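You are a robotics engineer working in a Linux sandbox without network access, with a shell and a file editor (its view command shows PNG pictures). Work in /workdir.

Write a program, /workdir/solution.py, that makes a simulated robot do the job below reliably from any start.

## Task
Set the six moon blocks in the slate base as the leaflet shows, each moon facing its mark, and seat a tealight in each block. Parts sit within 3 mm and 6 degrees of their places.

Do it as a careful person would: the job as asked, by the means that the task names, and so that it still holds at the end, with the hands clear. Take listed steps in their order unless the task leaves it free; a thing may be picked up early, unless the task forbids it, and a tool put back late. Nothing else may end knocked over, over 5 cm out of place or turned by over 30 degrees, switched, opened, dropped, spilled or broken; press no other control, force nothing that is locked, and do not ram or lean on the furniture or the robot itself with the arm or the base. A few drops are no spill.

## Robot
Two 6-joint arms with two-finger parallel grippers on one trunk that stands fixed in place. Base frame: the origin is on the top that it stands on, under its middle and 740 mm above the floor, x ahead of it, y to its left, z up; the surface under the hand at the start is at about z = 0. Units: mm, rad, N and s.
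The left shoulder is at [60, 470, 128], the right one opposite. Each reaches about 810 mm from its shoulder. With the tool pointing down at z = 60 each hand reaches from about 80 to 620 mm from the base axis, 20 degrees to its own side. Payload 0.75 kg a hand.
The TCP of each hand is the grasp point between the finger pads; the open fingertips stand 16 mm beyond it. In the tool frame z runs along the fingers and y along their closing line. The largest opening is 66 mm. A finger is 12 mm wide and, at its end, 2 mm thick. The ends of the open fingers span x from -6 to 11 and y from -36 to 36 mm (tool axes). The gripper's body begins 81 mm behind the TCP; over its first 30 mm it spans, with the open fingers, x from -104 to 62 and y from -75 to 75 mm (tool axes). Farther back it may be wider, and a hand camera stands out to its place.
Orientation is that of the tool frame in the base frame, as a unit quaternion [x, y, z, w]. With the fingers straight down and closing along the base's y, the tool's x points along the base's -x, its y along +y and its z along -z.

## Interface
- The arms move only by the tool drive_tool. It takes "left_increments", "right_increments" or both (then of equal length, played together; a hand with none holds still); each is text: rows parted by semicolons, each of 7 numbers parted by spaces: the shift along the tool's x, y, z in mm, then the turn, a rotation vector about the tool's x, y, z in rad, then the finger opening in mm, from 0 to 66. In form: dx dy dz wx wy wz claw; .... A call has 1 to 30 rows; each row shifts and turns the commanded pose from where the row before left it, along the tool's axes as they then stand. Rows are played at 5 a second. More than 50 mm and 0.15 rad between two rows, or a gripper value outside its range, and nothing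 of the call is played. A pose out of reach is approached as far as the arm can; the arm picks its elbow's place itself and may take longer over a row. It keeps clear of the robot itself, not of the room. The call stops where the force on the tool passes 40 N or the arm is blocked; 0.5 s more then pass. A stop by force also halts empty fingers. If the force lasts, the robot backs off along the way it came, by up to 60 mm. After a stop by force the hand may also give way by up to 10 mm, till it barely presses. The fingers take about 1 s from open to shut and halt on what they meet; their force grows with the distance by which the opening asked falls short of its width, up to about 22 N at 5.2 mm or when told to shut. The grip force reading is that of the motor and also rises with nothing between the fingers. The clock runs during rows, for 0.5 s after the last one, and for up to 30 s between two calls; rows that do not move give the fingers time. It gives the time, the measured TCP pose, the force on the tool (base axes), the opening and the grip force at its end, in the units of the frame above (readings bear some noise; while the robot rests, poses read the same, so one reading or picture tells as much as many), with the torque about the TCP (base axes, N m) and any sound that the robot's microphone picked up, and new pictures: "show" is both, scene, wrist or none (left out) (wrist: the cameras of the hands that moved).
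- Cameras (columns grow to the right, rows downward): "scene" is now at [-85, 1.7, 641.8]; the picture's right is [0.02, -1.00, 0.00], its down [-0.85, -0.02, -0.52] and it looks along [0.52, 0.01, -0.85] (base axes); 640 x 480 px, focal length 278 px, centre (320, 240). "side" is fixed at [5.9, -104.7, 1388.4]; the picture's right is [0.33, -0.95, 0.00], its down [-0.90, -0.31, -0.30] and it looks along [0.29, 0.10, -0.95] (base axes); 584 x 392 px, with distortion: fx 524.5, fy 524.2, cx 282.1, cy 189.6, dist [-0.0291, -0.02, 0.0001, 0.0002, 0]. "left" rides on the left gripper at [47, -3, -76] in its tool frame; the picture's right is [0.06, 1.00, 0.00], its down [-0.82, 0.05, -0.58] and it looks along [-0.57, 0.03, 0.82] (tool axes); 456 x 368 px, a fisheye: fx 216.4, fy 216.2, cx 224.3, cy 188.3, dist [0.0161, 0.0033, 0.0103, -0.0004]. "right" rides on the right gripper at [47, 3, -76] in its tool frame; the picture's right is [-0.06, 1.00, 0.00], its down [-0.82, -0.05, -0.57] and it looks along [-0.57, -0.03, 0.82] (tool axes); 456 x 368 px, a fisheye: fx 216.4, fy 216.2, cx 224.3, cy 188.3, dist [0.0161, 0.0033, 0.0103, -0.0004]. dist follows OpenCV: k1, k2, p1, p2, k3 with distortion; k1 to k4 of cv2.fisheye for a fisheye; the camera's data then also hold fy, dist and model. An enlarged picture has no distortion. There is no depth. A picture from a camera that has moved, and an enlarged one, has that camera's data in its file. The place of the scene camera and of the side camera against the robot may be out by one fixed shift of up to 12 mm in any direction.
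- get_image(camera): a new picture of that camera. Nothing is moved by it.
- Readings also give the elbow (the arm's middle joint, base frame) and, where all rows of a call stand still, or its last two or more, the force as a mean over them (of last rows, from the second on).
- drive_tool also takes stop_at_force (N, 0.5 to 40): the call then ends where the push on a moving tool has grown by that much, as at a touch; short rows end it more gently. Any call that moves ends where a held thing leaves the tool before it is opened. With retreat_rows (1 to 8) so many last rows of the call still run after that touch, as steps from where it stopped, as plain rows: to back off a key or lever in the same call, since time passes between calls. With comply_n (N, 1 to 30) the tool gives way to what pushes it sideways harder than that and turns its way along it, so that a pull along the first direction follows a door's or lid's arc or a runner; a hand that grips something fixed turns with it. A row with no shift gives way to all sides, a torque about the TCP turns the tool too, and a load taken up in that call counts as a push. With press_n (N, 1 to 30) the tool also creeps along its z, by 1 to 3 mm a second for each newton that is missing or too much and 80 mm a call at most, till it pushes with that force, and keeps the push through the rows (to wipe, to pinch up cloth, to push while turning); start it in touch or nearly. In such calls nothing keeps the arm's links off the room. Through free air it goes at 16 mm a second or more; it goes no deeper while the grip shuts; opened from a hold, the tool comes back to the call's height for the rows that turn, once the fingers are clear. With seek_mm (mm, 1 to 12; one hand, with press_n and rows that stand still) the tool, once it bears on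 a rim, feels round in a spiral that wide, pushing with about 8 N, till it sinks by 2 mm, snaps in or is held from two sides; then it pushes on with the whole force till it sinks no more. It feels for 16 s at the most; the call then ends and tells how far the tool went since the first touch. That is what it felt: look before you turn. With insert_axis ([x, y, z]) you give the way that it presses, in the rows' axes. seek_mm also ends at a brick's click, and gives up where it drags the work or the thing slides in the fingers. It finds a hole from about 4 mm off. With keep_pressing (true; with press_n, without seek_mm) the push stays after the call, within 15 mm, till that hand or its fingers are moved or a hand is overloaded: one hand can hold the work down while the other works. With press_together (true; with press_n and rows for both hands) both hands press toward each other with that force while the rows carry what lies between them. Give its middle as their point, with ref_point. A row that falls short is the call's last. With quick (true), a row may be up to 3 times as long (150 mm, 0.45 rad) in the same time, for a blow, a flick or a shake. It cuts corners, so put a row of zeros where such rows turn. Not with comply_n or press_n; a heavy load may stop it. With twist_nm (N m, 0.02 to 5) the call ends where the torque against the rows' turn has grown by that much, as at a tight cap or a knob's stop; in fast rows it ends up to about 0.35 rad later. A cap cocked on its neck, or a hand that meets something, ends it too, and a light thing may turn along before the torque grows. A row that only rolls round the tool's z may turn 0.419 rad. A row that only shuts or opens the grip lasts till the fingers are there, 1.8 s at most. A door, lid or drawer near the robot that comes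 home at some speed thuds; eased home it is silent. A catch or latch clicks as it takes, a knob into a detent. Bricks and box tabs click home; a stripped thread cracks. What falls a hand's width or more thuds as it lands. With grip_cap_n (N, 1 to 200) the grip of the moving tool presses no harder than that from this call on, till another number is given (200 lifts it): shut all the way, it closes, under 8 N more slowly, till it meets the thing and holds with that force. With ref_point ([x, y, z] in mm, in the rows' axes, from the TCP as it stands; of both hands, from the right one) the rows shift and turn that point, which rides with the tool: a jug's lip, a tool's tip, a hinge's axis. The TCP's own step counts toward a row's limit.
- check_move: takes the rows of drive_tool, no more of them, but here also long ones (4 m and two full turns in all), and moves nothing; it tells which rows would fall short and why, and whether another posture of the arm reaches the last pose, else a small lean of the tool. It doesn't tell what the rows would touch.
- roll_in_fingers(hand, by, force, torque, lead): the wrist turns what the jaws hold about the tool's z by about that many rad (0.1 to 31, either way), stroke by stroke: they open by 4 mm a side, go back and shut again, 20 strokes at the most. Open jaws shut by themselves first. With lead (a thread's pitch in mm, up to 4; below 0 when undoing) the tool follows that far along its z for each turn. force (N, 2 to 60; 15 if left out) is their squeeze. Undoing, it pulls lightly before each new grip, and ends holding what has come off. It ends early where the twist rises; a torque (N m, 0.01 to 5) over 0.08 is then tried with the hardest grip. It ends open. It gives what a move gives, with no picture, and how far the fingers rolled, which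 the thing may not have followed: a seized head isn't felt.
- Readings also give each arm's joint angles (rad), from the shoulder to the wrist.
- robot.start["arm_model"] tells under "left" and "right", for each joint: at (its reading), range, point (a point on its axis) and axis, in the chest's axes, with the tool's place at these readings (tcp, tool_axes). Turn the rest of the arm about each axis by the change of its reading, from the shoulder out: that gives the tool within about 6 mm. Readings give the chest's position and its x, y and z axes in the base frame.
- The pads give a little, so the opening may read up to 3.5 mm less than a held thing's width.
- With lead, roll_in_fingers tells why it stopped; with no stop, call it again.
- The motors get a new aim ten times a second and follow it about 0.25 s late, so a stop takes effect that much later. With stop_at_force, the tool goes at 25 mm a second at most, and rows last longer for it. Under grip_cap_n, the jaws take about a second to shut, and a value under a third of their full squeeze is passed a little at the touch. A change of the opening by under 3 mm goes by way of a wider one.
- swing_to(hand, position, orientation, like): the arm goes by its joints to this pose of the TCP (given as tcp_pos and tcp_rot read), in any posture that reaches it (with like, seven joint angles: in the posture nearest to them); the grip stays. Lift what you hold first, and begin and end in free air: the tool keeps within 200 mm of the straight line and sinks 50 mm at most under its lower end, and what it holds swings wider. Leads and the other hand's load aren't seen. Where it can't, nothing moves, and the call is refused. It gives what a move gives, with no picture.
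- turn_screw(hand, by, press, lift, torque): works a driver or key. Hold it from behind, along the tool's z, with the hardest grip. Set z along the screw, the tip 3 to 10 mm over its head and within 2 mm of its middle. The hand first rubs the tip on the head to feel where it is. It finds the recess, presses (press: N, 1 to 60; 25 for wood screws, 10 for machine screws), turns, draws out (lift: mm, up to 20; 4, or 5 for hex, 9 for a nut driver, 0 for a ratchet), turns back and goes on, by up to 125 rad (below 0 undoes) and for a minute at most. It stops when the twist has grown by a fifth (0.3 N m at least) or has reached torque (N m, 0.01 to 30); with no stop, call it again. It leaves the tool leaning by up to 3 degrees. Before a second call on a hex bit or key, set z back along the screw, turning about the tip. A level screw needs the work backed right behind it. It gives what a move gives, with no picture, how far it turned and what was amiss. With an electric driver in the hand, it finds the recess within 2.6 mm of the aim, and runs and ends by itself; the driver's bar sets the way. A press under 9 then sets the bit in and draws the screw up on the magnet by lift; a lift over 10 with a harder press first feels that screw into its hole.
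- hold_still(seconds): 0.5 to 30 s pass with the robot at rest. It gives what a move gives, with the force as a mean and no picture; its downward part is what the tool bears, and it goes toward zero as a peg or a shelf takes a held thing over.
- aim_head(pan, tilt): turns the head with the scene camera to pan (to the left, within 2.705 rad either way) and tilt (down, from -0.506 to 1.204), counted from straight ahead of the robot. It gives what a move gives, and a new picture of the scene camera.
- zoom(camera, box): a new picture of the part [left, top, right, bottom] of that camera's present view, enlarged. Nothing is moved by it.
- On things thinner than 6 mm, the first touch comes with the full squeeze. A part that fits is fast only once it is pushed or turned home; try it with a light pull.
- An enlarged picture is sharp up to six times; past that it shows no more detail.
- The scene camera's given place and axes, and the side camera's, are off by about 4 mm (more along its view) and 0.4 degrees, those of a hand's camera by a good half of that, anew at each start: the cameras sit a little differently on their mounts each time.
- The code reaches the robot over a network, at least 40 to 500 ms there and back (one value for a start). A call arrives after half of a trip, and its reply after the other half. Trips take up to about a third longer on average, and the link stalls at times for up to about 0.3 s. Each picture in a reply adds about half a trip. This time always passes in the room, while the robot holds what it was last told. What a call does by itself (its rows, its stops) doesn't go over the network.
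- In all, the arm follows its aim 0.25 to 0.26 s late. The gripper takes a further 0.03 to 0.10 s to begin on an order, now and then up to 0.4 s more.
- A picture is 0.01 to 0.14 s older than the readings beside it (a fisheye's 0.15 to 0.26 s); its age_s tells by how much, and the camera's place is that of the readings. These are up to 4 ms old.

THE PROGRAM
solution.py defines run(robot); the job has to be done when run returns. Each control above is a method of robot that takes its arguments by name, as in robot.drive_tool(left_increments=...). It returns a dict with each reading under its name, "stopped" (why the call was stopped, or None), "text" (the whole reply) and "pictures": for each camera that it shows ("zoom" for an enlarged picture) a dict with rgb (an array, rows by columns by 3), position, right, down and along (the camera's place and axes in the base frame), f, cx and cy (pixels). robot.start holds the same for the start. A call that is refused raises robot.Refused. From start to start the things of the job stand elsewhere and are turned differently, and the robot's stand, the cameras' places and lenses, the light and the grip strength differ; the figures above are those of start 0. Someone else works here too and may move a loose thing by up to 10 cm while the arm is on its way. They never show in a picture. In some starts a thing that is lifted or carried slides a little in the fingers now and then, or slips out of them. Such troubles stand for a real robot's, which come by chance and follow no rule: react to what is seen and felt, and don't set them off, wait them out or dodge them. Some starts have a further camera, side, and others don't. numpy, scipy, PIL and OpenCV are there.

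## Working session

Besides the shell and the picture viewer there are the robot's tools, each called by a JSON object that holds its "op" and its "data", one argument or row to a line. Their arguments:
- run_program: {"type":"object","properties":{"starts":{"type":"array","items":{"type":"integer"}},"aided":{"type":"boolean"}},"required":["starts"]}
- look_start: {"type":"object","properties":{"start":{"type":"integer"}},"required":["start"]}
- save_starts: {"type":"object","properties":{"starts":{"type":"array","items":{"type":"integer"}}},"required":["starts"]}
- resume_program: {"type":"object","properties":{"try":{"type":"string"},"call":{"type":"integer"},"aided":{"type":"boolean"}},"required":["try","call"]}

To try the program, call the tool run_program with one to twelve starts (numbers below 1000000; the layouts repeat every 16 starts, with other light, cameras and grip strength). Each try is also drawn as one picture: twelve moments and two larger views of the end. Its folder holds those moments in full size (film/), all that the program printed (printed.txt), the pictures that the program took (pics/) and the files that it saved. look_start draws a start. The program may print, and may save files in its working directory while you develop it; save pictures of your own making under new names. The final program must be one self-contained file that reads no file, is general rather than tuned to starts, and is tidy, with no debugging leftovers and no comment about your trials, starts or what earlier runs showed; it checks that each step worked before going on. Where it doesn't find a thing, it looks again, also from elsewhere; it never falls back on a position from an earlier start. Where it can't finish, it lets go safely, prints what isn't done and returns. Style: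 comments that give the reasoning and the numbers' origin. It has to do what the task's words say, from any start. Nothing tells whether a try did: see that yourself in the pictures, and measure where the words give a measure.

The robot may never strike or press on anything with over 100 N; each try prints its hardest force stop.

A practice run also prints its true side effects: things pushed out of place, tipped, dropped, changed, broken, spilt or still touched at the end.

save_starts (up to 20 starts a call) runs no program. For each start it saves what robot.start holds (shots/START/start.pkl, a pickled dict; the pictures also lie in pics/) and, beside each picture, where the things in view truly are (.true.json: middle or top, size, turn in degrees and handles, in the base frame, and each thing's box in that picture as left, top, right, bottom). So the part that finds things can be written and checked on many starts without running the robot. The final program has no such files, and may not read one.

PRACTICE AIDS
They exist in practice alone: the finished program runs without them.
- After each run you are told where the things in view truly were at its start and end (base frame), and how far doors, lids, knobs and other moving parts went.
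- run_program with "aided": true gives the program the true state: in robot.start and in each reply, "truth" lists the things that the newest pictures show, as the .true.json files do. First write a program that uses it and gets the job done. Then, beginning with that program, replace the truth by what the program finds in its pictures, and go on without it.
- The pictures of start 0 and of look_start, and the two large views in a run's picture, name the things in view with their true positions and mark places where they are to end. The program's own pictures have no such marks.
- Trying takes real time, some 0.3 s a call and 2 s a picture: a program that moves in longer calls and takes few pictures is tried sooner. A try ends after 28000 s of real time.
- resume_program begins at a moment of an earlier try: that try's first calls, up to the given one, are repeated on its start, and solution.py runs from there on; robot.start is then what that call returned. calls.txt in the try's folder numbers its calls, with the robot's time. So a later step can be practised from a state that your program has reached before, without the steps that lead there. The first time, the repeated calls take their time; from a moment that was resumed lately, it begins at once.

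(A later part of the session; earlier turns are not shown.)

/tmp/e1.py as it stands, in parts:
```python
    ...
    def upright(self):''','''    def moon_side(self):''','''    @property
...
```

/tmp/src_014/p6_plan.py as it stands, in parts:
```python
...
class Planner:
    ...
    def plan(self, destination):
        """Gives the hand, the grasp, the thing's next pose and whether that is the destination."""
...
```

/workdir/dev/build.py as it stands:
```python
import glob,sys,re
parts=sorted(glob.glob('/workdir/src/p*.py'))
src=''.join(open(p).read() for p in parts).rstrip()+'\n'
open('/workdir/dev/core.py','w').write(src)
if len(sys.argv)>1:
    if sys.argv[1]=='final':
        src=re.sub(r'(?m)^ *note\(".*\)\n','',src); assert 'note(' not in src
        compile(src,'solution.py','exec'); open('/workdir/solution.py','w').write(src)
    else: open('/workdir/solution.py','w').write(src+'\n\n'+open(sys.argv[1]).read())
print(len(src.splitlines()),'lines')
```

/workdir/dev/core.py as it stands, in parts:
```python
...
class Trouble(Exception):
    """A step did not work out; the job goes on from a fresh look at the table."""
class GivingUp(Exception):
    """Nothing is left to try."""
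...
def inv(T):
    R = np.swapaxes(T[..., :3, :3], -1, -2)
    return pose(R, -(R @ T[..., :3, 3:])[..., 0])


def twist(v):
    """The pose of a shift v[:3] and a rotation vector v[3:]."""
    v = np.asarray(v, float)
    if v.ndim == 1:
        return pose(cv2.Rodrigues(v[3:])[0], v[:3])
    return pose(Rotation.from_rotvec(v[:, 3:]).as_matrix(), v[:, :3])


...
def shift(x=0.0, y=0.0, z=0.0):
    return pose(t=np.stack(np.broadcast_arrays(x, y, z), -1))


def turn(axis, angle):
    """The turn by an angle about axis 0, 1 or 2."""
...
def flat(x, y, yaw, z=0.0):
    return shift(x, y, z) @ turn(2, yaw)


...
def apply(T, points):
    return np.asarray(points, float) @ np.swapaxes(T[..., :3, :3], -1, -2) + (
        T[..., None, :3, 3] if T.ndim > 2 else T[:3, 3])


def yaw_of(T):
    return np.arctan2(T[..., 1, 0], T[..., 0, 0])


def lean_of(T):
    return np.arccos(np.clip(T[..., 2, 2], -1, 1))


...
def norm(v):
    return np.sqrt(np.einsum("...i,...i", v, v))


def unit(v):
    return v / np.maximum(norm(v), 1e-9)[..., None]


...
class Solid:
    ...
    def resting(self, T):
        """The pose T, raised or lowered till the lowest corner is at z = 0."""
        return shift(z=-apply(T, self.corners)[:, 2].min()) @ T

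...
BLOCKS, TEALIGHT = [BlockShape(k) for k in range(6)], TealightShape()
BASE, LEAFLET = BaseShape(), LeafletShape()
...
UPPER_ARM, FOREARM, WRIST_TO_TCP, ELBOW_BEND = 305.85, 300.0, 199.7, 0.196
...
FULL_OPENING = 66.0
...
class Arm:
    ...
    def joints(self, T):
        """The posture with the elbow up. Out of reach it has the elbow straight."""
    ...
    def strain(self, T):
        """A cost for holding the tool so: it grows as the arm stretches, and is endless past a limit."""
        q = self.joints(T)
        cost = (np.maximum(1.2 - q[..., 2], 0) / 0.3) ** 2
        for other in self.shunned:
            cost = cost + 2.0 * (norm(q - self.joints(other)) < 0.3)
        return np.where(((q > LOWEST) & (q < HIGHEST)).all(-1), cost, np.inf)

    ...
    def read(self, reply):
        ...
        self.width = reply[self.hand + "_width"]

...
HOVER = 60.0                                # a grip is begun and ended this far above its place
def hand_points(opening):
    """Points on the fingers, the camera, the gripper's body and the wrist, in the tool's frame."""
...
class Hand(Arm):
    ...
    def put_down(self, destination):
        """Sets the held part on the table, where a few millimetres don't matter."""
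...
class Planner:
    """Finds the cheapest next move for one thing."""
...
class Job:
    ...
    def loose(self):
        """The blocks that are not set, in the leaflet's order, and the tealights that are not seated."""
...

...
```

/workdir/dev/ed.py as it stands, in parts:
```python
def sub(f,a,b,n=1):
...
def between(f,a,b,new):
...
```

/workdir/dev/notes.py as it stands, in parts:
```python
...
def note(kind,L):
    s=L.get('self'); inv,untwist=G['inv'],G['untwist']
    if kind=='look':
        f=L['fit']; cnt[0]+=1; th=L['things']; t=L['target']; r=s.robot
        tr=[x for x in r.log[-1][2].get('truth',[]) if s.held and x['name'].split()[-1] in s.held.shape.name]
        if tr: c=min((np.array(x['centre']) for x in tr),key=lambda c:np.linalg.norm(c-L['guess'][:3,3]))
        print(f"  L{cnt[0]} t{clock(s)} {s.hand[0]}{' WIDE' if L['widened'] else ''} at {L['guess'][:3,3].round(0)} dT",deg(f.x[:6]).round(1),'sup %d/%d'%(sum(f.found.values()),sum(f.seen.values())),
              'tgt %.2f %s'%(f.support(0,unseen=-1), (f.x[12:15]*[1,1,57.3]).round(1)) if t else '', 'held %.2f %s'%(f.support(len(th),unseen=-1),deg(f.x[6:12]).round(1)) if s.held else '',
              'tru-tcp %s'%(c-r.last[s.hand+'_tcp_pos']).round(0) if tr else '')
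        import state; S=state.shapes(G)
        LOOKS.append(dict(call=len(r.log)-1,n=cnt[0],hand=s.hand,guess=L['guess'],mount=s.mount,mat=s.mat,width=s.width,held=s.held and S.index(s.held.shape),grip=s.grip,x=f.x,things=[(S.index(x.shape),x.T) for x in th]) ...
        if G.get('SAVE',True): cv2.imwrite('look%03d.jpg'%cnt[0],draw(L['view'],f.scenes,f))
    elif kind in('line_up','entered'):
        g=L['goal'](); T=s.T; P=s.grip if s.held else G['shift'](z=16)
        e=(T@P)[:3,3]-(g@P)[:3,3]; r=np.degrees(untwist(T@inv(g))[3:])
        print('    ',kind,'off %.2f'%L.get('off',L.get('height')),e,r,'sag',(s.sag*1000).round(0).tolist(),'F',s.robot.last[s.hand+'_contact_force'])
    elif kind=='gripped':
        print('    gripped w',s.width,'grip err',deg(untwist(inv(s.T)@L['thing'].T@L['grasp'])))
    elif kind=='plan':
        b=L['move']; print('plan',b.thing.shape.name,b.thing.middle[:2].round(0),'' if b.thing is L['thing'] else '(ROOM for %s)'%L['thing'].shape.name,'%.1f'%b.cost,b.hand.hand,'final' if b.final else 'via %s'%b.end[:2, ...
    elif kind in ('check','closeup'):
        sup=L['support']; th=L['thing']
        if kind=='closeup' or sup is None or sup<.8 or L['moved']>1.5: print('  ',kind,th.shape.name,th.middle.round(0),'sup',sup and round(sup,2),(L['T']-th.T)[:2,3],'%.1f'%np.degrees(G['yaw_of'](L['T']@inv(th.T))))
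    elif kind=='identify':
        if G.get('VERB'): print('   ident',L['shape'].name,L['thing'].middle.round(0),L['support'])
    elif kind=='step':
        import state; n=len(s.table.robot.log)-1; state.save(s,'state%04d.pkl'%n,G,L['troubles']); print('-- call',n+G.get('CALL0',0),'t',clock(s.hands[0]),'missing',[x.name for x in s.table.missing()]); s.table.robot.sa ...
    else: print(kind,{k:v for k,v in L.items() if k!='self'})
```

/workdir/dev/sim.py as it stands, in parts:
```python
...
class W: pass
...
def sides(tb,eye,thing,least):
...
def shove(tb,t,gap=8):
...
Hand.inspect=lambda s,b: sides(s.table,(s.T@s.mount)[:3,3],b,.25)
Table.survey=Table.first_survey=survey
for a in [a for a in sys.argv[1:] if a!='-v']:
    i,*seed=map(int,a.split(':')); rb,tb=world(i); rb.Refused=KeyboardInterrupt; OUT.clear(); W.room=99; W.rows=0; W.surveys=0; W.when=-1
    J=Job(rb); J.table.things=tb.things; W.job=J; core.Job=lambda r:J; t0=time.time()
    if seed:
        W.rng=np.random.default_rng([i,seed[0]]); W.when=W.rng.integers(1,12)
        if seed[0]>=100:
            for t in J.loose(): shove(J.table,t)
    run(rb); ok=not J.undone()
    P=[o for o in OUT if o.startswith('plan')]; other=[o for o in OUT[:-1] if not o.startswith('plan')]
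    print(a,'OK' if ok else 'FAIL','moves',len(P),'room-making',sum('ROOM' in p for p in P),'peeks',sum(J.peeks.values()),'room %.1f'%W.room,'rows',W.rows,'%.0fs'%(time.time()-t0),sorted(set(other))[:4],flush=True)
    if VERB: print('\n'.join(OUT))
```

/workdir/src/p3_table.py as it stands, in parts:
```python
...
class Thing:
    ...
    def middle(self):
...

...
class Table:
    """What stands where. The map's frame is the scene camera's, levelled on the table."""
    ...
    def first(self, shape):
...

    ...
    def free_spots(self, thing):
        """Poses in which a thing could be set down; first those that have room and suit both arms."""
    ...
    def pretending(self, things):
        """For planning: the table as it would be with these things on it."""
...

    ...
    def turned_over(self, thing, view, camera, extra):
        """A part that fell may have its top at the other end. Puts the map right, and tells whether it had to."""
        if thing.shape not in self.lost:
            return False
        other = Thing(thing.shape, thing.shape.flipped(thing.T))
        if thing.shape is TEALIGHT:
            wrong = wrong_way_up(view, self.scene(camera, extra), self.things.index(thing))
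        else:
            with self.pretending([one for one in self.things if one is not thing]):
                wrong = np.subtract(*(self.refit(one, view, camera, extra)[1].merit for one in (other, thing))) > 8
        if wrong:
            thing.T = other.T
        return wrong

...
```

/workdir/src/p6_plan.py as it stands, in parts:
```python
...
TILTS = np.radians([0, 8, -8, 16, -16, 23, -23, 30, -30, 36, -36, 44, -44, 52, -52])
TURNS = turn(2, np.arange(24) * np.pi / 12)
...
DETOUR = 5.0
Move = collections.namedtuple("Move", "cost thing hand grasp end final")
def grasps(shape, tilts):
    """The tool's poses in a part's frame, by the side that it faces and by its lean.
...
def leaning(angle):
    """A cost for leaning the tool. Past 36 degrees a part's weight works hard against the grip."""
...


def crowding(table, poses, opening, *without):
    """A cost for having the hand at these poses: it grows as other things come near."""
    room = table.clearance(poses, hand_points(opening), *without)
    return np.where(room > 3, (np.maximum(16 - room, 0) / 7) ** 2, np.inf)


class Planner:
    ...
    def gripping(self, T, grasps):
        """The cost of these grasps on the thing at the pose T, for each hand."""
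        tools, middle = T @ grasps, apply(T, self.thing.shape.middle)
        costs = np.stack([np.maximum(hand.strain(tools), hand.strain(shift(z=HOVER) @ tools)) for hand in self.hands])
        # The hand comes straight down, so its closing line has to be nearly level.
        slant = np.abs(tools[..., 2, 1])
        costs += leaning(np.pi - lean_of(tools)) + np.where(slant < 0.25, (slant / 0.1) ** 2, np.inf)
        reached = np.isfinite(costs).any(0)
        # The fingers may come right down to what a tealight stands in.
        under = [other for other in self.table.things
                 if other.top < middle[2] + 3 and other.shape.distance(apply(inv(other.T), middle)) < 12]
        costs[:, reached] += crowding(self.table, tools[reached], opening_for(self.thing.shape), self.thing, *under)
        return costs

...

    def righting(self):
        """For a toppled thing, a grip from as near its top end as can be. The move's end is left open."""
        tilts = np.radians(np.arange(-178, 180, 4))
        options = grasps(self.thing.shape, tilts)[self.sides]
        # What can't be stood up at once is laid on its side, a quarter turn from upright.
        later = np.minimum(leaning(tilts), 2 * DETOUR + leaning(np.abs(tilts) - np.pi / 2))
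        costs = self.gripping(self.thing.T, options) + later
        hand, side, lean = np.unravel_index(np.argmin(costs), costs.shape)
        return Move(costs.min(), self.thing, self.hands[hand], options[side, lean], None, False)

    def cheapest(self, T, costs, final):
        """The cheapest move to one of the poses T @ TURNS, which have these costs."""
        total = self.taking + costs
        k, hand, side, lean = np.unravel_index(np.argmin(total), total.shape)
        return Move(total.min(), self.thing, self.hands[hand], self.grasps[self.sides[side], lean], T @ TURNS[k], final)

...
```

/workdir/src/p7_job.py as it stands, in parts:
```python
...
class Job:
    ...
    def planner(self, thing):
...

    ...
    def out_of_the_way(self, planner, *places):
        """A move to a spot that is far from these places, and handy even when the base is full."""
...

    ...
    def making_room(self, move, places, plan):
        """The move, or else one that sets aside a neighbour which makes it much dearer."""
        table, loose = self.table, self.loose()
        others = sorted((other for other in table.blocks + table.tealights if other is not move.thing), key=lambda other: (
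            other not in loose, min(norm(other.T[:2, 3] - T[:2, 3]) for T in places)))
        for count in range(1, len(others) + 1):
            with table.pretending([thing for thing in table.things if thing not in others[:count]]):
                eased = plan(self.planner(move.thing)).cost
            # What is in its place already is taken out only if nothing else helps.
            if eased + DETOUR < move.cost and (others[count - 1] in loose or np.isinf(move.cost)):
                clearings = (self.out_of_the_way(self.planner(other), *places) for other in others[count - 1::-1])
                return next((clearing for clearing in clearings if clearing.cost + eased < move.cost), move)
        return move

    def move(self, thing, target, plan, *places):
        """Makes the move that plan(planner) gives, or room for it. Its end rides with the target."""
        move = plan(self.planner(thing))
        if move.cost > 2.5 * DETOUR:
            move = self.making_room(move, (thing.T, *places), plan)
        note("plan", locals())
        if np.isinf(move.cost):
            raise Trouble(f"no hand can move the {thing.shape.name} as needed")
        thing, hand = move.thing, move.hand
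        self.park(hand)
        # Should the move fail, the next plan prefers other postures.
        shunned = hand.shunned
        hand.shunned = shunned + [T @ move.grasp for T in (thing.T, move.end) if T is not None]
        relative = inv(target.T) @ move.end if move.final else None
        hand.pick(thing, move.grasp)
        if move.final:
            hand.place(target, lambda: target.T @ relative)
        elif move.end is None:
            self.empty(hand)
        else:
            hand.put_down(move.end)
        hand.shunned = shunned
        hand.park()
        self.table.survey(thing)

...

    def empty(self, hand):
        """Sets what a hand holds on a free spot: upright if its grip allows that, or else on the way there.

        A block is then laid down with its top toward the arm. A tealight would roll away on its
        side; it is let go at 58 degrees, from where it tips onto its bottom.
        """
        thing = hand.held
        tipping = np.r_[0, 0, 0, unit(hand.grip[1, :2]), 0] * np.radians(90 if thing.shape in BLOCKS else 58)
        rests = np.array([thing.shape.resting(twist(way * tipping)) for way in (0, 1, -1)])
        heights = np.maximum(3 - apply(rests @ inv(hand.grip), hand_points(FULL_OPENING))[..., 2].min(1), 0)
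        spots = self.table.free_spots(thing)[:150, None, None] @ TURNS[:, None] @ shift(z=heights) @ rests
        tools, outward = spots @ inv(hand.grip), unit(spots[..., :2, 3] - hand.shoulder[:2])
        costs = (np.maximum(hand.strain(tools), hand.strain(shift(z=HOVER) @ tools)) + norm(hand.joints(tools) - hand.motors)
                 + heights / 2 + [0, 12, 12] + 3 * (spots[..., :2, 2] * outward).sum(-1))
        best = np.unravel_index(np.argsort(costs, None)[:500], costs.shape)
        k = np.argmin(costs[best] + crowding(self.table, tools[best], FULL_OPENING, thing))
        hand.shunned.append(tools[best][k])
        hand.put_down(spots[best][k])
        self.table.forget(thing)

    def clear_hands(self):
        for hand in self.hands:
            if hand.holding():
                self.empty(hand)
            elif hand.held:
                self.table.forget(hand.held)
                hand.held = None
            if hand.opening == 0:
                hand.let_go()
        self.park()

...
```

```bash
cd /workdir; cat > /tmp/e3.py <<'E'
import sys; sys.path.insert(0,'/workdir/dev')
from ed import *
sub('p3_table.py','''        if thing.shape not in self.lost:
            return False
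''','''        if thing.shape not in self.lost or (thing.shape in BLOCKS and not thing.askew):
            return False
''')
sub('dev/sim.py','''        if seed[0]>=100:
''','''        if seed[0]>=200:
            W.when=-1; L=J.loose(); r=W.rng
            for t in [L[r.integers(6)],L[r.integers(6)],L[6+r.integers(6)]]:
                lean=r.choice([np.pi/2,np.pi/2,np.pi]) if t.shape in BLOCKS else r.choice([np.pi/2,np.pi,np.pi])
                R=t.shape.resting(turn(2,r.uniform(0,7))@turn(0,lean)); m=apply(R,t.shape.middle); p=t.middle
                t.T=shift(p[0]-m[0],p[1]-m[1])@R
                if t.shape in BLOCKS and r.random()<.5 and not any(x.middle[2]>39 for x in L):
                    p=apply(J.table.first(BASE).T,[r.uniform(-170,170),r.uniform(-20,20),16]); t.T=shift(p[0]-m[0],p[1]-m[1],16)@R
                else: shove(J.table,t)
                OUT.append('plan-- %s lean %.0f at %s'%(t.shape.name,np.degrees(lean),t.middle.round(0)))
        elif seed[0]>=100:
''')
sub('dev/sim.py','''Table.survey=Table.first_survey=survey
''','''Table.survey=Table.first_survey=survey
def forget(tb,t):
    OUT.append('plan-- left at lean %.0f, lowest %.0f'%(np.degrees(lean_of(t.T)),apply(t.T,t.shape.corners)[:,2].min()))
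    t.T=flat(*t.middle[:2],yaw_of(t.T)) if lean_of(t.T)<1.1 else t.shape.resting(t.T)
Table.forget=forget
''')
sub('dev/sim.py',"P=[o for o in OUT if o.startswith('plan')]","P=[o for o in OUT if o.startswith('plan ')]")
sub('dev/notes.py',"'final' if b.final else 'via %s'%b.end[:2,3]","'final' if b.final else 'RIGHTING' if b.end is None else 'via %s'%b.end[:2,3]")
E
python3 /tmp/e3.py; python3 dev/build.py; export OMP_NUM_THREADS=1; python3 dev/sim.py -v 0:200 | cut -c1-150 | head -24;  (python3 dev/sim.py 1:200 2:200 3:200 4:200 5:200 6:200 7:200 > /tmp/a.txt & python3 dev/sim.py 8:200 9:200 10:200 11:200 12:200 13:200 14:200 15:200 > /tmp/b.txt; wait; cat /tmp/a.txt /tmp/b.txt)
```

```text
1827 lines
0:200 FAIL moves 86 room-making 0 peeks 0 room 8.0 rows 7495 47s []
plan-- nearly full moon block lean 90 at [430. -28.  42.]
plan-- gibbous moon block lean 90 at [245. 394.  26.]
plan-- tealight lean 180 at [429. 378.   9.]
plan gibbous moon block [245. 394.]  10.0 left RIGHTING tilt 90
plan-- left at lean 90, lowest 0
plan gibbous moon block [194. 288.]  10.0 left RIGHTING tilt 90
plan-- left at lean 90, lowest 0
plan gibbous moon block [142. 231.]  10.0 left RIGHTING tilt 90
plan-- left at lean 90, lowest 0
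plan gibbous moon block [122. 171.]  10.0 left RIGHTING tilt 90
plan-- left at lean 90, lowest 0
plan gibbous moon block [142. 111.]  10.0 left RIGHTING tilt 90
plan-- left at lean 90, lowest 0
plan gibbous moon block [122. 171.]  10.0 left RIGHTING tilt 90
plan-- left at lean 90, lowest 0
plan gibbous moon block [142. 111.]  10.0 left RIGHTING tilt 90
plan-- left at lean 90, lowest 0
plan gibbous moon block [122. 171.]  10.0 left RIGHTING tilt 90
plan-- left at lean 90, lowest 0
plan gibbous moon block [142. 111.]  10.0 left RIGHTING tilt 90
plan-- left at lean 90, lowest 0
plan gibbous moon block [122. 171.]  10.0 left RIGHTING tilt 90
plan-- left at lean 90, lowest 0
1:200 OK moves 16 room-making 0 peeks 4 room 0.7 rows 1885 14s []
2:200 FAIL moves 86 room-making 0 peeks 0 room 8.0 rows 7285 48s []
3:200 FAIL moves 86 room-making 0 peeks 0 room 8.0 rows 7692 59s []
4:200 FAIL moves 86 room-making 0 peeks 0 room 8.0 rows 7468 68s []
5:200 FAIL moves 86 room-making 0 peeks 0 room 8.0 rows 6593 64s []
6:200 FAIL moves 86 room-making 0 peeks 0 room 8.0 rows 6213 59s []
7:200 FAIL moves 86 room-making 0 peeks 0 room 8.0 rows 6692 61s []
8:200 FAIL moves 86 room-making 0 peeks 0 room 8.0 rows 7268 47s []
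9:200 FAIL moves 86 room-making 0 peeks 0 room 7.9 rows 6695 54s []
10:200 FAIL moves 86 room-making 0 peeks 0 room 8.0 rows 8958 62s []
11:200 FAIL moves 86 room-making 0 peeks 0 room 8.0 rows 7716 73s []
12:200 FAIL moves 86 room-making 0 peeks 0 room 7.9 rows 7277 60s []
13:200 FAIL moves 86 room-making 0 peeks 0 room 8.0 rows 7361 66s []
14:200 FAIL moves 86 room-making 0 peeks 0 room 8.0 rows 6395 52s []
15:200 FAIL moves 86 room-making 0 peeks 0 room 8.0 rows 7573 57s []
```

```bash
cd /workdir; python3 - <<'E'
import sys; sys.path.insert(0,'/workdir/dev')
from ed import *
sub('p6_plan.py','''        # What can't be stood up at once is laid on its side, a quarter turn from upright.
        later = np.minimum(leaning(tilts), 2 * DETOUR + leaning(np.abs(tilts) - np.pi / 2))
''','''        # What can't be stood up at once is laid on its side, which costs two more grips at 45 degrees.
        later = np.where(np.abs(tilts) < TILTS.max(), leaning(tilts),
                         DETOUR + 2 * leaning(np.pi / 4) + leaning(np.abs(tilts) - np.pi / 2))
''')
sub('dev/sim.py',"def forget(tb,t):\n","def forget(tb,t):\n    W.forgets=getattr(W,'forgets',0)+1\n    if W.forgets>12: raise GivingUp('loop')\n")
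sub('dev/sim.py',"W.room=99;","W.room=99; W.forgets=0;")
sub('dev/sim.py',"'peeks',","'righting',W.forgets,'peeks',")
E
python3 dev/build.py; export OMP_NUM_THREADS=1; python3 dev/sim.py -v 0:200 | cut -c1-150 | head -14;  (python3 dev/sim.py 1:200 2:200 3:200 4:200 5:200 6:200 7:200 > /tmp/a.txt & python3 dev/sim.py 8:200 9:200 10:200 11:200 12:200 13:200 14:200 15:200 > /tmp/b.txt; wait; cat /tmp/a.txt /tmp/b.txt)
```

```text
1828 lines
0:200 FAIL moves 13 room-making 0 righting 13 peeks 0 room 8.0 rows 1217 13s ['Giving up: loop.']
plan-- nearly full moon block lean 90 at [430. -28.  42.]
plan-- gibbous moon block lean 90 at [245. 394.  26.]
plan-- tealight lean 180 at [429. 378.   9.]
plan gibbous moon block [245. 394.]  17.3 left RIGHTING tilt 90
plan-- left at lean 90, lowest 0
plan gibbous moon block [194. 288.]  17.3 left RIGHTING tilt 90
plan-- left at lean 90, lowest 0
plan gibbous moon block [142. 231.]  17.3 left RIGHTING tilt 90
plan-- left at lean 90, lowest 0
plan gibbous moon block [122. 171.]  17.3 left RIGHTING tilt 90
plan-- left at lean 90, lowest 0
plan gibbous moon block [142. 111.]  17.3 left RIGHTING tilt 90
plan-- left at lean 90, lowest 0
1:200 OK moves 16 room-making 0 righting 2 peeks 5 room 0.7 rows 1963 18s []
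2:200 FAIL moves 13 room-making 0 righting 13 peeks 0 room 8.0 rows 1189 13s ['Giving up: loop.']
3:200 OK moves 16 room-making 0 righting 4 peeks 6 room 0.5 rows 2077 17s []
4:200 OK moves 18 room-making 0 righting 4 peeks 4 room 0.5 rows 2240 24s []
5:200 FAIL moves 13 room-making 0 righting 13 peeks 0 room 7.9 rows 1167 13s ['Giving up: loop.']
6:200 OK moves 18 room-making 0 righting 4 peeks 4 room 0.7 rows 2145 18s []
7:200 OK moves 20 room-making 0 righting 5 peeks 8 room 0.5 rows 2401 21s []
8:200 OK moves 16 room-making 0 righting 3 peeks 3 room 0.5 rows 1930 16s []
9:200 FAIL moves 13 room-making 0 righting 13 peeks 0 room 7.9 rows 1147 13s ['Giving up: loop.']
10:200 OK moves 14 room-making 0 righting 2 peeks 4 room 0.7 rows 1660 17s []
11:200 FAIL moves 13 room-making 0 righting 13 peeks 0 room 7.9 rows 1183 15s ['Giving up: loop.']
12:200 FAIL moves 13 room-making 0 righting 13 peeks 0 room 7.9 rows 1218 14s ['Giving up: loop.']
13:200 OK moves 15 room-making 0 righting 2 peeks 4 room 0.5 rows 1767 14s []
14:200 OK moves 14 room-making 0 righting 2 peeks 7 room 0.7 rows 1779 17s []
15:200 OK moves 17 room-making 0 righting 4 peeks 4 room 0.5 rows 1962 16s []
```

```bash
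cd /workdir; python3 - <<'E'
import sys; sys.path.insert(0,'/workdir/dev')
from ed import *
between('p6_plan.py','''    def righting(self):''','''    def cheapest(self''','''    def righting(self, T=None):
        """For a toppled thing, a grip from as near its top end as can be. The move's end is left open."""
        tilts = np.radians(np.arange(-178, 180, 4))
        options = grasps(self.thing.shape, tilts)[self.sides]
        # What can't be stood up at once is laid on its side, which costs two more grips at 45 degrees.
        later = np.where(np.abs(tilts) < TILTS.max(), leaning(tilts),
                         2 * DETOUR + 2 * leaning(np.pi / 4) + leaning(np.abs(tilts) - np.pi / 2))
        costs = self.gripping(self.thing.T if T is None else T, options) + later
        hand, side, lean = np.unravel_index(np.argmin(costs), costs.shape)
        return Move(costs.min(), self.thing, self.hands[hand], options[side, lean], None, False)

    def setting_down(self, hand):
        """A pose on a free spot for the thing as this hand holds it: upright if the grip allows that.

        Else a block is laid on its side. A tealight would roll away so; it is let go at 58 degrees,
        as low as the gripper's body allows, and tips onto its bottom.
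        """
        shape = self.thing.shape
        angle, fall = (90, 4) if shape in BLOCKS else (58, 45)
        tipping = np.r_[0, 0, 0, unit(hand.grip[1, :2]), 0] * np.radians(angle)
        rests = np.array([shape.resting(twist(way * tipping)) for way in (0, 1, -1)])
        heights = np.maximum(3 - apply(rests @ inv(hand.grip), hand_points(FULL_OPENING))[..., 2].min(1), 0)
        k = np.argmin(np.where(heights < fall, heights + [0, 15, 15], np.inf))
        spots = (self.table.free_spots(self.thing)[:150, None] @ TURNS @ shift(z=heights[k]) @ rests[k]).reshape(-1, 4, 4)
        tools = spots @ inv(hand.grip)
        costs = (np.maximum(hand.strain(tools), hand.strain(shift(z=HOVER) @ tools))
                 + norm(hand.joints(tools) - hand.motors))
        some = np.argsort(costs)[:800:5]
        costs = costs[some] + crowding(self.table, tools[some], FULL_OPENING, self.thing)
        if k and shape in BLOCKS:
            costs += [self.righting(T).cost for T in spots[some]]
        return spots[some[np.argmin(costs)]]

''')
between('p7_job.py','''    def empty(self, hand):''','''    def clear_hands(self):''','''    def empty(self, hand):
        """Sets down what a hand holds. How it comes to rest is in doubt, so it is looked for anew."""
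        thing, T = hand.held, self.planner(hand.held).setting_down(hand)
        hand.shunned.append(T @ inv(hand.grip))
        hand.put_down(T)
        self.table.forget(thing)

''')
E
python3 dev/build.py; export OMP_NUM_THREADS=1; python3 dev/sim.py -v 0:200 | cut -c1-150 | head -14;  (python3 dev/sim.py 1:200 2:200 3:200 4:200 5:200 6:200 7:200 > /tmp/a.txt & python3 dev/sim.py 8:200 9:200 10:200 11:200 12:200 13:200 14:200 15:200 > /tmp/b.txt; wait; cat /tmp/a.txt /tmp/b.txt)
```

```text
1837 lines
0:200 OK moves 19 room-making 0 righting 5 peeks 6 room 0.5 rows 2275 22s []
plan-- nearly full moon block lean 90 at [430. -28.  42.]
plan-- gibbous moon block lean 90 at [245. 394.  26.]
plan-- tealight lean 180 at [429. 378.   9.]
plan gibbous moon block [245. 394.]  22.3 left RIGHTING tilt 90
plan-- left at lean 90, lowest 0
plan gibbous moon block [190. 212.]  12.3 left RIGHTING tilt 46
plan-- left at lean 0, lowest 0
plan nearly full moon block [430. -28.]  22.8 right RIGHTING tilt 106
plan-- left at lean 90, lowest 0
plan nearly full moon block [235.  85.]  12.3 left RIGHTING tilt 46
plan-- left at lean 0, lowest 0
plan tealight [429. 378.]  34.6 left RIGHTING tilt 134
plan-- left at lean 0, lowest 210
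1:200 OK moves 16 room-making 0 righting 2 peeks 5 room 0.7 rows 1979 17s []
2:200 OK moves 19 room-making 1 righting 5 peeks 3 room 0.5 rows 2252 19s []
3:200 OK moves 17 room-making 0 righting 4 peeks 6 room 0.5 rows 2160 17s []
4:200 OK moves 17 room-making 0 righting 4 peeks 4 room 0.5 rows 2088 21s []
5:200 OK moves 18 room-making 0 righting 4 peeks 5 room 0.5 rows 2207 17s []
6:200 OK moves 18 room-making 0 righting 4 peeks 4 room 0.7 rows 2114 16s []
7:200 OK moves 19 room-making 1 righting 4 peeks 10 room 0.5 rows 2368 17s []
8:200 OK moves 16 room-making 0 righting 3 peeks 4 room 0.5 rows 1922 13s []
9:200 OK moves 19 room-making 0 righting 5 peeks 4 room 0.5 rows 2319 19s []
10:200 OK moves 14 room-making 0 righting 2 peeks 4 room 0.7 rows 1694 11s []
11:200 OK moves 17 room-making 0 righting 4 peeks 5 room 0.7 rows 2149 18s []
12:200 OK moves 17 room-making 0 righting 3 peeks 6 room 0.5 rows 2136 17s []
13:200 OK moves 15 room-making 0 righting 2 peeks 4 room 0.5 rows 1781 12s []
14:200 OK moves 14 room-making 0 righting 2 peeks 7 room 0.7 rows 1781 12s []
15:200 OK moves 17 room-making 0 righting 4 peeks 4 room 0.5 rows 1952 15s []
```

```bash
cd /workdir; python3 - <<'E'
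import sys; sys.path.insert(0,'/workdir/dev')
from ed import *
between('p6_plan.py','''    def righting(self, T=None):''','''    def cheapest(self''','''    def righting(self, T=None):
        """For a toppled thing, a grip from as near its top end as can be. The move's end is left open."""
        options, later = all_round(self.thing.shape)
        costs = self.gripping(self.thing.T if T is None else T, options[self.sides]) + later
        hand, side, lean = np.unravel_index(np.argmin(costs), costs.shape)
        return Move(costs.min(), self.thing, self.hands[hand], options[self.sides[side], lean], None, False)

    def setting_down(self, hand):
        """A pose on a free spot that suits the hand's grip on the thing, and its posture."""
        rest = laying(self.thing.shape, hand.grip)[0]
        spots = (self.table.free_spots(self.thing)[:150, None] @ TURNS @ rest).reshape(-1, 4, 4)
        tools = spots @ inv(hand.grip)
        costs = (np.maximum(hand.strain(tools), hand.strain(shift(z=HOVER) @ tools))
                 + norm(hand.joints(tools) - hand.motors))
        some = np.argsort(costs)[:800:5]
        costs = costs[some] + crowding(self.table, tools[some], FULL_OPENING, self.thing)
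        if self.thing.shape in BLOCKS and lean_of(rest) > 1:
            costs += [self.righting(T).cost for T in spots[some]]
        return spots[some[np.argmin(costs)]]

''')
sub('p6_plan.py','''def crowding(''','''def laying(shape, grip):
    """How a part that is held so can be set on the table, and the cost of that.

    Where the grip doesn't let it stand upright, a block is laid on its side, for two more grips
    at 45 degrees. A tealight would roll away so. It is let go at 58 degrees, short of the 64
    at which it balances, and as low as the gripper's body allows; it tips onto its bottom.
    """
    tipping = np.r_[0, 0, 0, unit(grip[1, :2]), 0] * np.radians(90 if shape in BLOCKS else 58)
    rests = np.array([shape.resting(twist(way * tipping)) for way in (0, 1, -1)])
    tools = rests @ inv(grip)
    falls = np.maximum(3 - apply(tools, hand_points(FULL_OPENING))[..., 2].min(1), 0)
    costs = leaning(np.pi - lean_of(tools)) + falls * (5 if shape in BLOCKS else 0.5)
    costs[1:] += 2 * DETOUR + 2 * leaning(np.pi / 4)
    k = np.argmin(costs)
    return shift(z=falls[k]) @ rests[k], costs[k]


@functools.lru_cache(maxsize=None)
def all_round(shape):
    """Grasps at every lean, and the cost of setting the part down from each."""
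    options = grasps(shape, np.radians(np.arange(-178, 180, 4)))
    return options, np.array([laying(shape, inv(grasp))[1] for grasp in options[0]])


def crowding(''')
E
python3 dev/build.py; export OMP_NUM_THREADS=1; python3 dev/sim.py -v 0:200 | cut -c1-150 | head -14;  (python3 dev/sim.py -v 1:201 2:201 3:201 4:201 5:201 6:201 7:201 > /tmp/a.txt & python3 dev/sim.py -v 8:201 9:201 10:201 11:201 12:201 13:201 14:201 15:201 > /tmp/b.txt; wait; cat /tmp/a.txt /tmp/b.txt | grep "^[0-9]"; cat /tmp/a.txt /tmp/b.txt | grep -A1 "tealight.*RIGHTING" | grep -v "^--" | paste - - )
```

```text
1848 lines
0:200 OK moves 19 room-making 0 righting 5 peeks 6 room 0.5 rows 2269 20s []
plan-- nearly full moon block lean 90 at [430. -28.  42.]
plan-- gibbous moon block lean 90 at [245. 394.  26.]
plan-- tealight lean 180 at [429. 378.   9.]
plan gibbous moon block [245. 394.]  22.3 left RIGHTING tilt 90
plan-- left at lean 90, lowest 0
plan gibbous moon block [190. 212.]  12.3 left RIGHTING tilt 46
plan-- left at lean 0, lowest 0
plan nearly full moon block [430. -28.]  22.8 right RIGHTING tilt 106
plan-- left at lean 90, lowest 0
plan nearly full moon block [235.  85.]  12.3 left RIGHTING tilt 46
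plan-- left at lean 0, lowest 0
plan tealight [429. 378.]  65.3 left RIGHTING tilt 134
plan-- left at lean 58, lowest 22
1:201 OK moves 18 room-making 0 righting 5 peeks 4 room 0.5 rows 2118 19s []
2:201 OK moves 16 room-making 0 righting 3 peeks 4 room 0.5 rows 1850 13s []
3:201 OK moves 14 room-making 0 righting 2 peeks 4 room 0.5 rows 1833 11s []
4:201 FAIL moves 86 room-making 85 righting 1 peeks 0 room 8.0 rows 7640 52s []
5:201 OK moves 18 room-making 0 righting 4 peeks 6 room 0.5 rows 2294 16s []
6:201 OK moves 17 room-making 0 righting 4 peeks 5 room 0.7 rows 2016 17s []
7:201 OK moves 18 room-making 0 righting 4 peeks 8 room 0.5 rows 2161 19s []
8:201 OK moves 18 room-making 0 righting 5 peeks 2 room 0.5 rows 2112 18s []
9:201 OK moves 19 room-making 1 righting 5 peeks 4 room 0.5 rows 2307 19s []
10:201 OK moves 16 room-making 0 righting 4 peeks 4 room 0.7 rows 1838 15s []
11:201 OK moves 17 room-making 0 righting 3 peeks 6 room -8.4 rows 2131 15s ['HIT -4.8 at [  78. -275.   54.]', 'HIT -7.4 at [  78. -275.   89.]', 'HIT -8.4 at [  78. -275.   44.]']
12:201 OK moves 17 room-making 0 righting 4 peeks 5 room 0.5 rows 2102 15s []
13:201 OK moves 18 room-making 0 righting 4 peeks 4 room 0.5 rows 2143 17s []
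14:201 OK moves 16 room-making 0 righting 4 peeks 5 room 0.7 rows 1915 15s []
15:201 OK moves 17 room-making 0 righting 4 peeks 6 room 0.5 rows 2058 16s []
plan tealight [ 296. -444.]  12.3 right RIGHTING tilt 46	plan-- left at lean 0, lowest 0
plan tealight [362. 351.]  65.3 left RIGHTING tilt 134	plan-- left at lean 58, lowest 23
plan tealight [ 56. 167.]  12.3 left RIGHTING tilt 46	plan-- left at lean 0, lowest 0
plan tealight [ 200. -277.]  65.3 right RIGHTING tilt 134	plan-- left at lean 58, lowest 22
plan tealight [238. -46.]  65.3 right RIGHTING tilt 134	plan-- left at lean 58, lowest 23
plan tealight [ 148. -125.]  65.3 right RIGHTING tilt 134	plan-- left at lean 58, lowest 23
plan tealight [ 377. -222.]  12.3 right RIGHTING tilt 46	plan-- left at lean 0, lowest 0
plan tealight [ 171. -280.]  65.3 right RIGHTING tilt 134	plan-- left at lean 58, lowest 22
plan tealight [189. -53.]  67.1 right RIGHTING tilt 134	plan-- left at lean 58, lowest 23
plan tealight [177.  -2.]  65.6 right RIGHTING tilt 134	HIT -4.8 at [  78. -275.   54.]
plan tealight [572. 352.]  12.4 left RIGHTING tilt 46	plan-- left at lean 0, lowest 0
plan tealight [238. -41.]  65.3 right RIGHTING tilt 134	plan-- left at lean 58, lowest 23
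plan tealight [ 185. -211.]  12.3 right RIGHTING tilt 46	plan-- left at lean 0, lowest 0
plan tealight [192. 146.]  65.3 left RIGHTING tilt 134	plan-- left at lean 58, lowest 23
```

```bash
cd /workdir; grep -A14 "^4:201" /tmp/a.txt | cut -c1-160; grep -A12 "^11:201" /tmp/b.txt | cut -c1-160
```

```text
4:201 FAIL moves 86 room-making 85 righting 1 peeks 0 room 8.0 rows 7640 52s []
plan-- nearly full moon block lean 90 at [ 344. -214.   26.]
plan-- half moon block lean 90 at [  82. -223.   26.]
plan-- tealight lean 90 at [ 210. -278.   19.]
plan half moon block [  82. -223.]  12.3 right RIGHTING tilt 46
plan-- left at lean 0, lowest 0
plan half moon block [  70. -140.] (ROOM for tealight) 5.0 right via [  90. -140.] tilt 0
plan half moon block [  90. -140.] (ROOM for tealight) 5.0 right via [  90. -140.] tilt 0
plan half moon block [  90. -140.] (ROOM for tealight) 5.0 right via [  90. -140.] tilt 0
plan half moon block [  90. -140.] (ROOM for tealight) 5.0 right via [  90. -140.] tilt 0
plan half moon block [  90. -140.] (ROOM for tealight) 5.0 right via [  90. -140.] tilt 0
plan half moon block [  90. -140.] (ROOM for tealight) 5.0 right via [  90. -140.] tilt 0
plan half moon block [  90. -140.] (ROOM for tealight) 5.0 right via [  90. -140.] tilt 0
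plan half moon block [  90. -140.] (ROOM for tealight) 5.0 right via [  90. -140.] tilt 0
plan half moon block [  90. -140.] (ROOM for tealight) 5.0 right via [  90. -140.] tilt 0
11:201 OK moves 17 room-making 0 righting 3 peeks 6 room -8.4 rows 2131 15s ['HIT -4.8 at [  78. -275.   54.]', 'HIT -7.4 at [  78. -275.   89.]', 'HIT -8.4 at 
plan-- half moon block lean 90 at [260.  -9.  42.]
plan-- nearly full moon block lean 90 at [ 456. -213.   26.]
plan-- tealight lean 180 at [177.  -2.   9.]
plan half moon block [260.  -9.]  12.3 right RIGHTING tilt 46
plan-- left at lean 0, lowest 0
plan nearly full moon block [ 456. -213.]  12.3 right RIGHTING tilt 46
plan-- left at lean 0, lowest 0
plan tealight [177.  -2.]  65.6 right RIGHTING tilt 134
HIT -4.8 at [  78. -275.   54.]
HIT -8.4 at [  78. -275.   44.]
HIT -7.4 at [  78. -275.   89.]
plan-- left at lean 58, lowest 22
```

```bash
cd /workdir; export OMP_NUM_THREADS=1; cat > /tmp/dbg.py <<'E'
import sys,re
sys.argv=['sim.py','11:201']
src=open('/workdir/dev/sim.py').read().replace("for a in [a for","""
sd=Planner.setting_down
def spy(s,hand):
    rest = laying(s.thing.shape, hand.grip)[0]
    spots = (s.table.free_spots(s.thing)[:150, None] @ TURNS @ rest).reshape(-1, 4, 4); tools = spots @ inv(hand.grip)
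    c=np.maximum(hand.strain(tools), hand.strain(shift(z=HOVER) @ tools)); cr=crowding(s.table,tools,66,s.thing)
    print(s.thing.shape.name,np.isfinite(c).sum(),np.isfinite(c+cr).sum(),np.degrees(lean_of(tools[0])),tools[0,:3,0].round(2),tools[0,2,3])
    return sd(s,hand)
Planner.setting_down=spy
for a in [a for""")
exec(src)
E
python3 /tmp/dbg.py
```

```text
half moon block 2305 1525 133.99988934035784 [-0.   -0.69  0.72] 45.1144916983102
nearly full moon block 2234 1406 133.99988934035784 [-0.   -0.69  0.72] 57.11446769834221
tealight 1477 156 104.0 [-0.21  0.12 -0.97] 45.73995854593569
11:201 OK moves 17 room-making 0 righting 3 peeks 6 room -8.4 rows 2131 16s ['HIT -4.8 at [  78. -275.   54.]', 'HIT -7.4 at [  78. -275.   89.]', 'HIT -8.4 at [  78. -275.   44.]']
```

```bash
cd /workdir; python3 - <<'E'
import sys; sys.path.insert(0,'/workdir/dev')
from ed import *
between('p6_plan.py','''        spots = (self.table.free_spots(self.thing)[:150''','''    def cheapest(self''','''        spots = (self.table.free_spots(self.thing)[:, None] @ TURNS @ rest).reshape(-1, 4, 4)
        tools = spots @ inv(hand.grip)
        costs = (reaching(hand, tools) + norm(hand.joints(tools) - hand.motors) + np.linspace(0, 5, len(spots)))
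        reached = np.isfinite(costs)
        costs[reached] += crowding(self.table, tools[reached], FULL_OPENING, self.thing)
        some = np.argsort(costs)[:800:5]
        if self.thing.shape in BLOCKS and lean_of(rest) > 1:
            costs[some] += [min(self.righting(T).cost, 100) for T in spots[some]]
        if np.isinf(costs[some[0]]):
            raise Trouble(f"there is no room to set the {self.thing.shape.name} down")
        return spots[some[np.argmin(costs[some])]]

''')
sub('p6_plan.py','''def crowding(''','''def reaching(hand, poses):
    """A cost for the arm's strain at these poses and above them."""
    return np.maximum(hand.strain(poses), hand.strain(shift(z=HOVER) @ poses))


def crowding(''')
sub('p6_plan.py','''np.stack([np.maximum(hand.strain(tools), hand.strain(shift(z=HOVER) @ tools)) for hand in self.hands])''','''np.stack([reaching(hand, tools) for hand in self.hands])''')
between('p7_job.py','''        for count in range(1, len(others) + 1):''','''    def move(self''','''
        def without(things, *instead):
            with table.pretending([thing for thing in table.things if thing not in things] + list(instead)):
                return plan(self.planner(move.thing))

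        for count in range(1, len(others) + 1):
            eased = without(others[:count])
            # What is in its place already is taken out only if nothing else helps.
            if eased.cost + DETOUR < move.cost and (others[count - 1] in loose or np.isinf(move.cost)):
                wrist = move.thing.T @ eased.grasp @ shift(z=-WRIST_TO_TCP)
                for other in others[count - 1::-1]:
                    clearing = self.out_of_the_way(self.planner(other), other.T, wrist, *places)
                    if clearing.cost + without(others[:count], Thing(other.shape, clearing.end)).cost < move.cost:
                        return clearing
                break
        return move

''')
E
python3 dev/build.py; export OMP_NUM_THREADS=1; (python3 dev/sim.py 4:201 11:201 0:202 1:202 2:202 3:202 4:202 5:202 6:202 7:202 {0..7}:100 {0..7}:101 > /tmp/a.txt & python3 dev/sim.py {8..15}:202 {8..15}:100 {8..15}:101 > /tmp/b.txt; wait; cat /tmp/a.txt /tmp/b.txt | cut -c1-170)
```

```text
1863 lines
4:201 OK moves 19 room-making 3 righting 4 peeks 4 room 0.5 rows 2201 22s []
11:201 OK moves 18 room-making 1 righting 3 peeks 6 room 0.7 rows 2375 20s []
0:202 OK moves 17 room-making 0 righting 3 peeks 6 room 0.5 rows 2050 19s []
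1:202 OK moves 18 room-making 0 righting 4 peeks 5 room 0.7 rows 2091 20s []
2:202 OK moves 16 room-making 0 righting 3 peeks 4 room 0.5 rows 1816 15s []
3:202 OK moves 15 room-making 0 righting 3 peeks 5 room 0.5 rows 1937 15s []
4:202 OK moves 16 room-making 0 righting 3 peeks 4 room 0.5 rows 2015 16s []
5:202 OK moves 17 room-making 0 righting 4 peeks 5 room 0.5 rows 2109 21s []
6:202 OK moves 18 room-making 0 righting 3 peeks 8 room 0.7 rows 2193 18s []
7:202 OK moves 19 room-making 0 righting 2 peeks 9 room 0.5 rows 2221 18s []
0:100 OK moves 15 room-making 0 righting 0 peeks 8 room 0.5 rows 1786 12s []
1:100 OK moves 14 room-making 0 righting 0 peeks 4 room 0.5 rows 1709 16s []
2:100 OK moves 13 room-making 0 righting 0 peeks 3 room 0.5 rows 1601 11s []
3:100 OK moves 13 room-making 0 righting 0 peeks 7 room 0.5 rows 1626 12s []
4:100 OK moves 14 room-making 0 righting 0 peeks 6 room 1.0 rows 1769 15s []
5:100 OK moves 15 room-making 0 righting 0 peeks 7 room 0.5 rows 1835 13s []
6:100 OK moves 13 room-making 0 righting 0 peeks 6 room 0.5 rows 1542 12s []
7:100 OK moves 16 room-making 0 righting 0 peeks 10 room 0.5 rows 1947 15s []
0:101 OK moves 14 room-making 0 righting 0 peeks 4 room 0.5 rows 1653 11s []
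1:101 OK moves 14 room-making 0 righting 0 peeks 4 room 0.5 rows 1664 12s []
2:101 OK moves 13 room-making 0 righting 0 peeks 4 room 0.5 rows 1547 11s []
3:101 OK moves 12 room-making 0 righting 0 peeks 4 room 0.5 rows 1469 10s []
4:101 OK moves 13 room-making 0 righting 0 peeks 7 room 1.0 rows 1659 13s []
5:101 OK moves 13 room-making 0 righting 0 peeks 6 room 0.5 rows 1705 10s []
6:101 OK moves 15 room-making 0 righting 0 peeks 11 room 0.7 rows 1841 12s []
7:101 OK moves 15 room-making 0 righting 0 peeks 9 room 0.5 rows 1829 157s []
8:202 OK moves 16 room-making 0 righting 4 peeks 5 room 0.5 rows 1993 17s []
9:202 OK moves 16 room-making 1 righting 2 peeks 5 room 0.5 rows 2032 17s []
10:202 OK moves 18 room-making 1 righting 4 peeks 5 room 0.7 rows 2207 23s []
11:202 FAIL moves 11 room-making 0 righting 3 peeks 0 room 6.7 rows 458 9s ['Giving up: eight tries in a row have failed.', 'no hand can move the tealight as needed']
12:202 OK moves 19 room-making 0 righting 5 peeks 6 room 0.5 rows 2382 24s ['LIMIT [4]']
13:202 OK moves 17 room-making 0 righting 4 peeks 3 room 0.5 rows 1971 18s ['LIMIT [4]']
14:202 OK moves 17 room-making 1 righting 4 peeks 6 room 0.7 rows 2104 20s []
15:202 OK moves 18 room-making 0 righting 4 peeks 4 room 0.5 rows 2162 21s []
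8:100 OK moves 13 room-making 0 righting 0 peeks 4 room 0.5 rows 1496 12s []
9:100 OK moves 14 room-making 0 righting 0 peeks 6 room 0.5 rows 1795 14s []
10:100 OK moves 12 room-making 0 righting 0 peeks 7 room 0.7 rows 1543 12s []
11:100 OK moves 13 room-making 0 righting 0 peeks 7 room 0.7 rows 1682 15s []
12:100 OK moves 13 room-making 0 righting 0 peeks 7 room 0.5 rows 1730 13s []
13:100 OK moves 14 room-making 0 righting 0 peeks 10 room 0.5 rows 1782 13s []
14:100 OK moves 12 room-making 0 righting 0 peeks 5 room 0.5 rows 1504 11s []
15:100 OK moves 13 room-making 0 righting 0 peeks 3 room 0.5 rows 1650 11s []
8:101 OK moves 16 room-making 0 righting 0 peeks 7 room 0.5 rows 2006 13s []
9:101 OK moves 14 room-making 0 righting 0 peeks 7 room 0.5 rows 1792 13s []
10:101 OK moves 12 room-making 0 righting 0 peeks 5 room 0.7 rows 1496 11s []
11:101 OK moves 13 room-making 0 righting 0 peeks 5 room 0.7 rows 1594 12s []
12:101 OK moves 13 room-making 0 righting 0 peeks 7 room 0.5 rows 1642 11s []
13:101 OK moves 13 room-making 0 righting 0 peeks 5 room 0.5 rows 1644 11s []
14:101 OK moves 12 room-making 0 righting 0 peeks 6 room 0.5 rows 1572 11s []
15:101 OK moves 13 room-making 0 righting 0 peeks 6 room 0.5 rows 1622 12s []
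```

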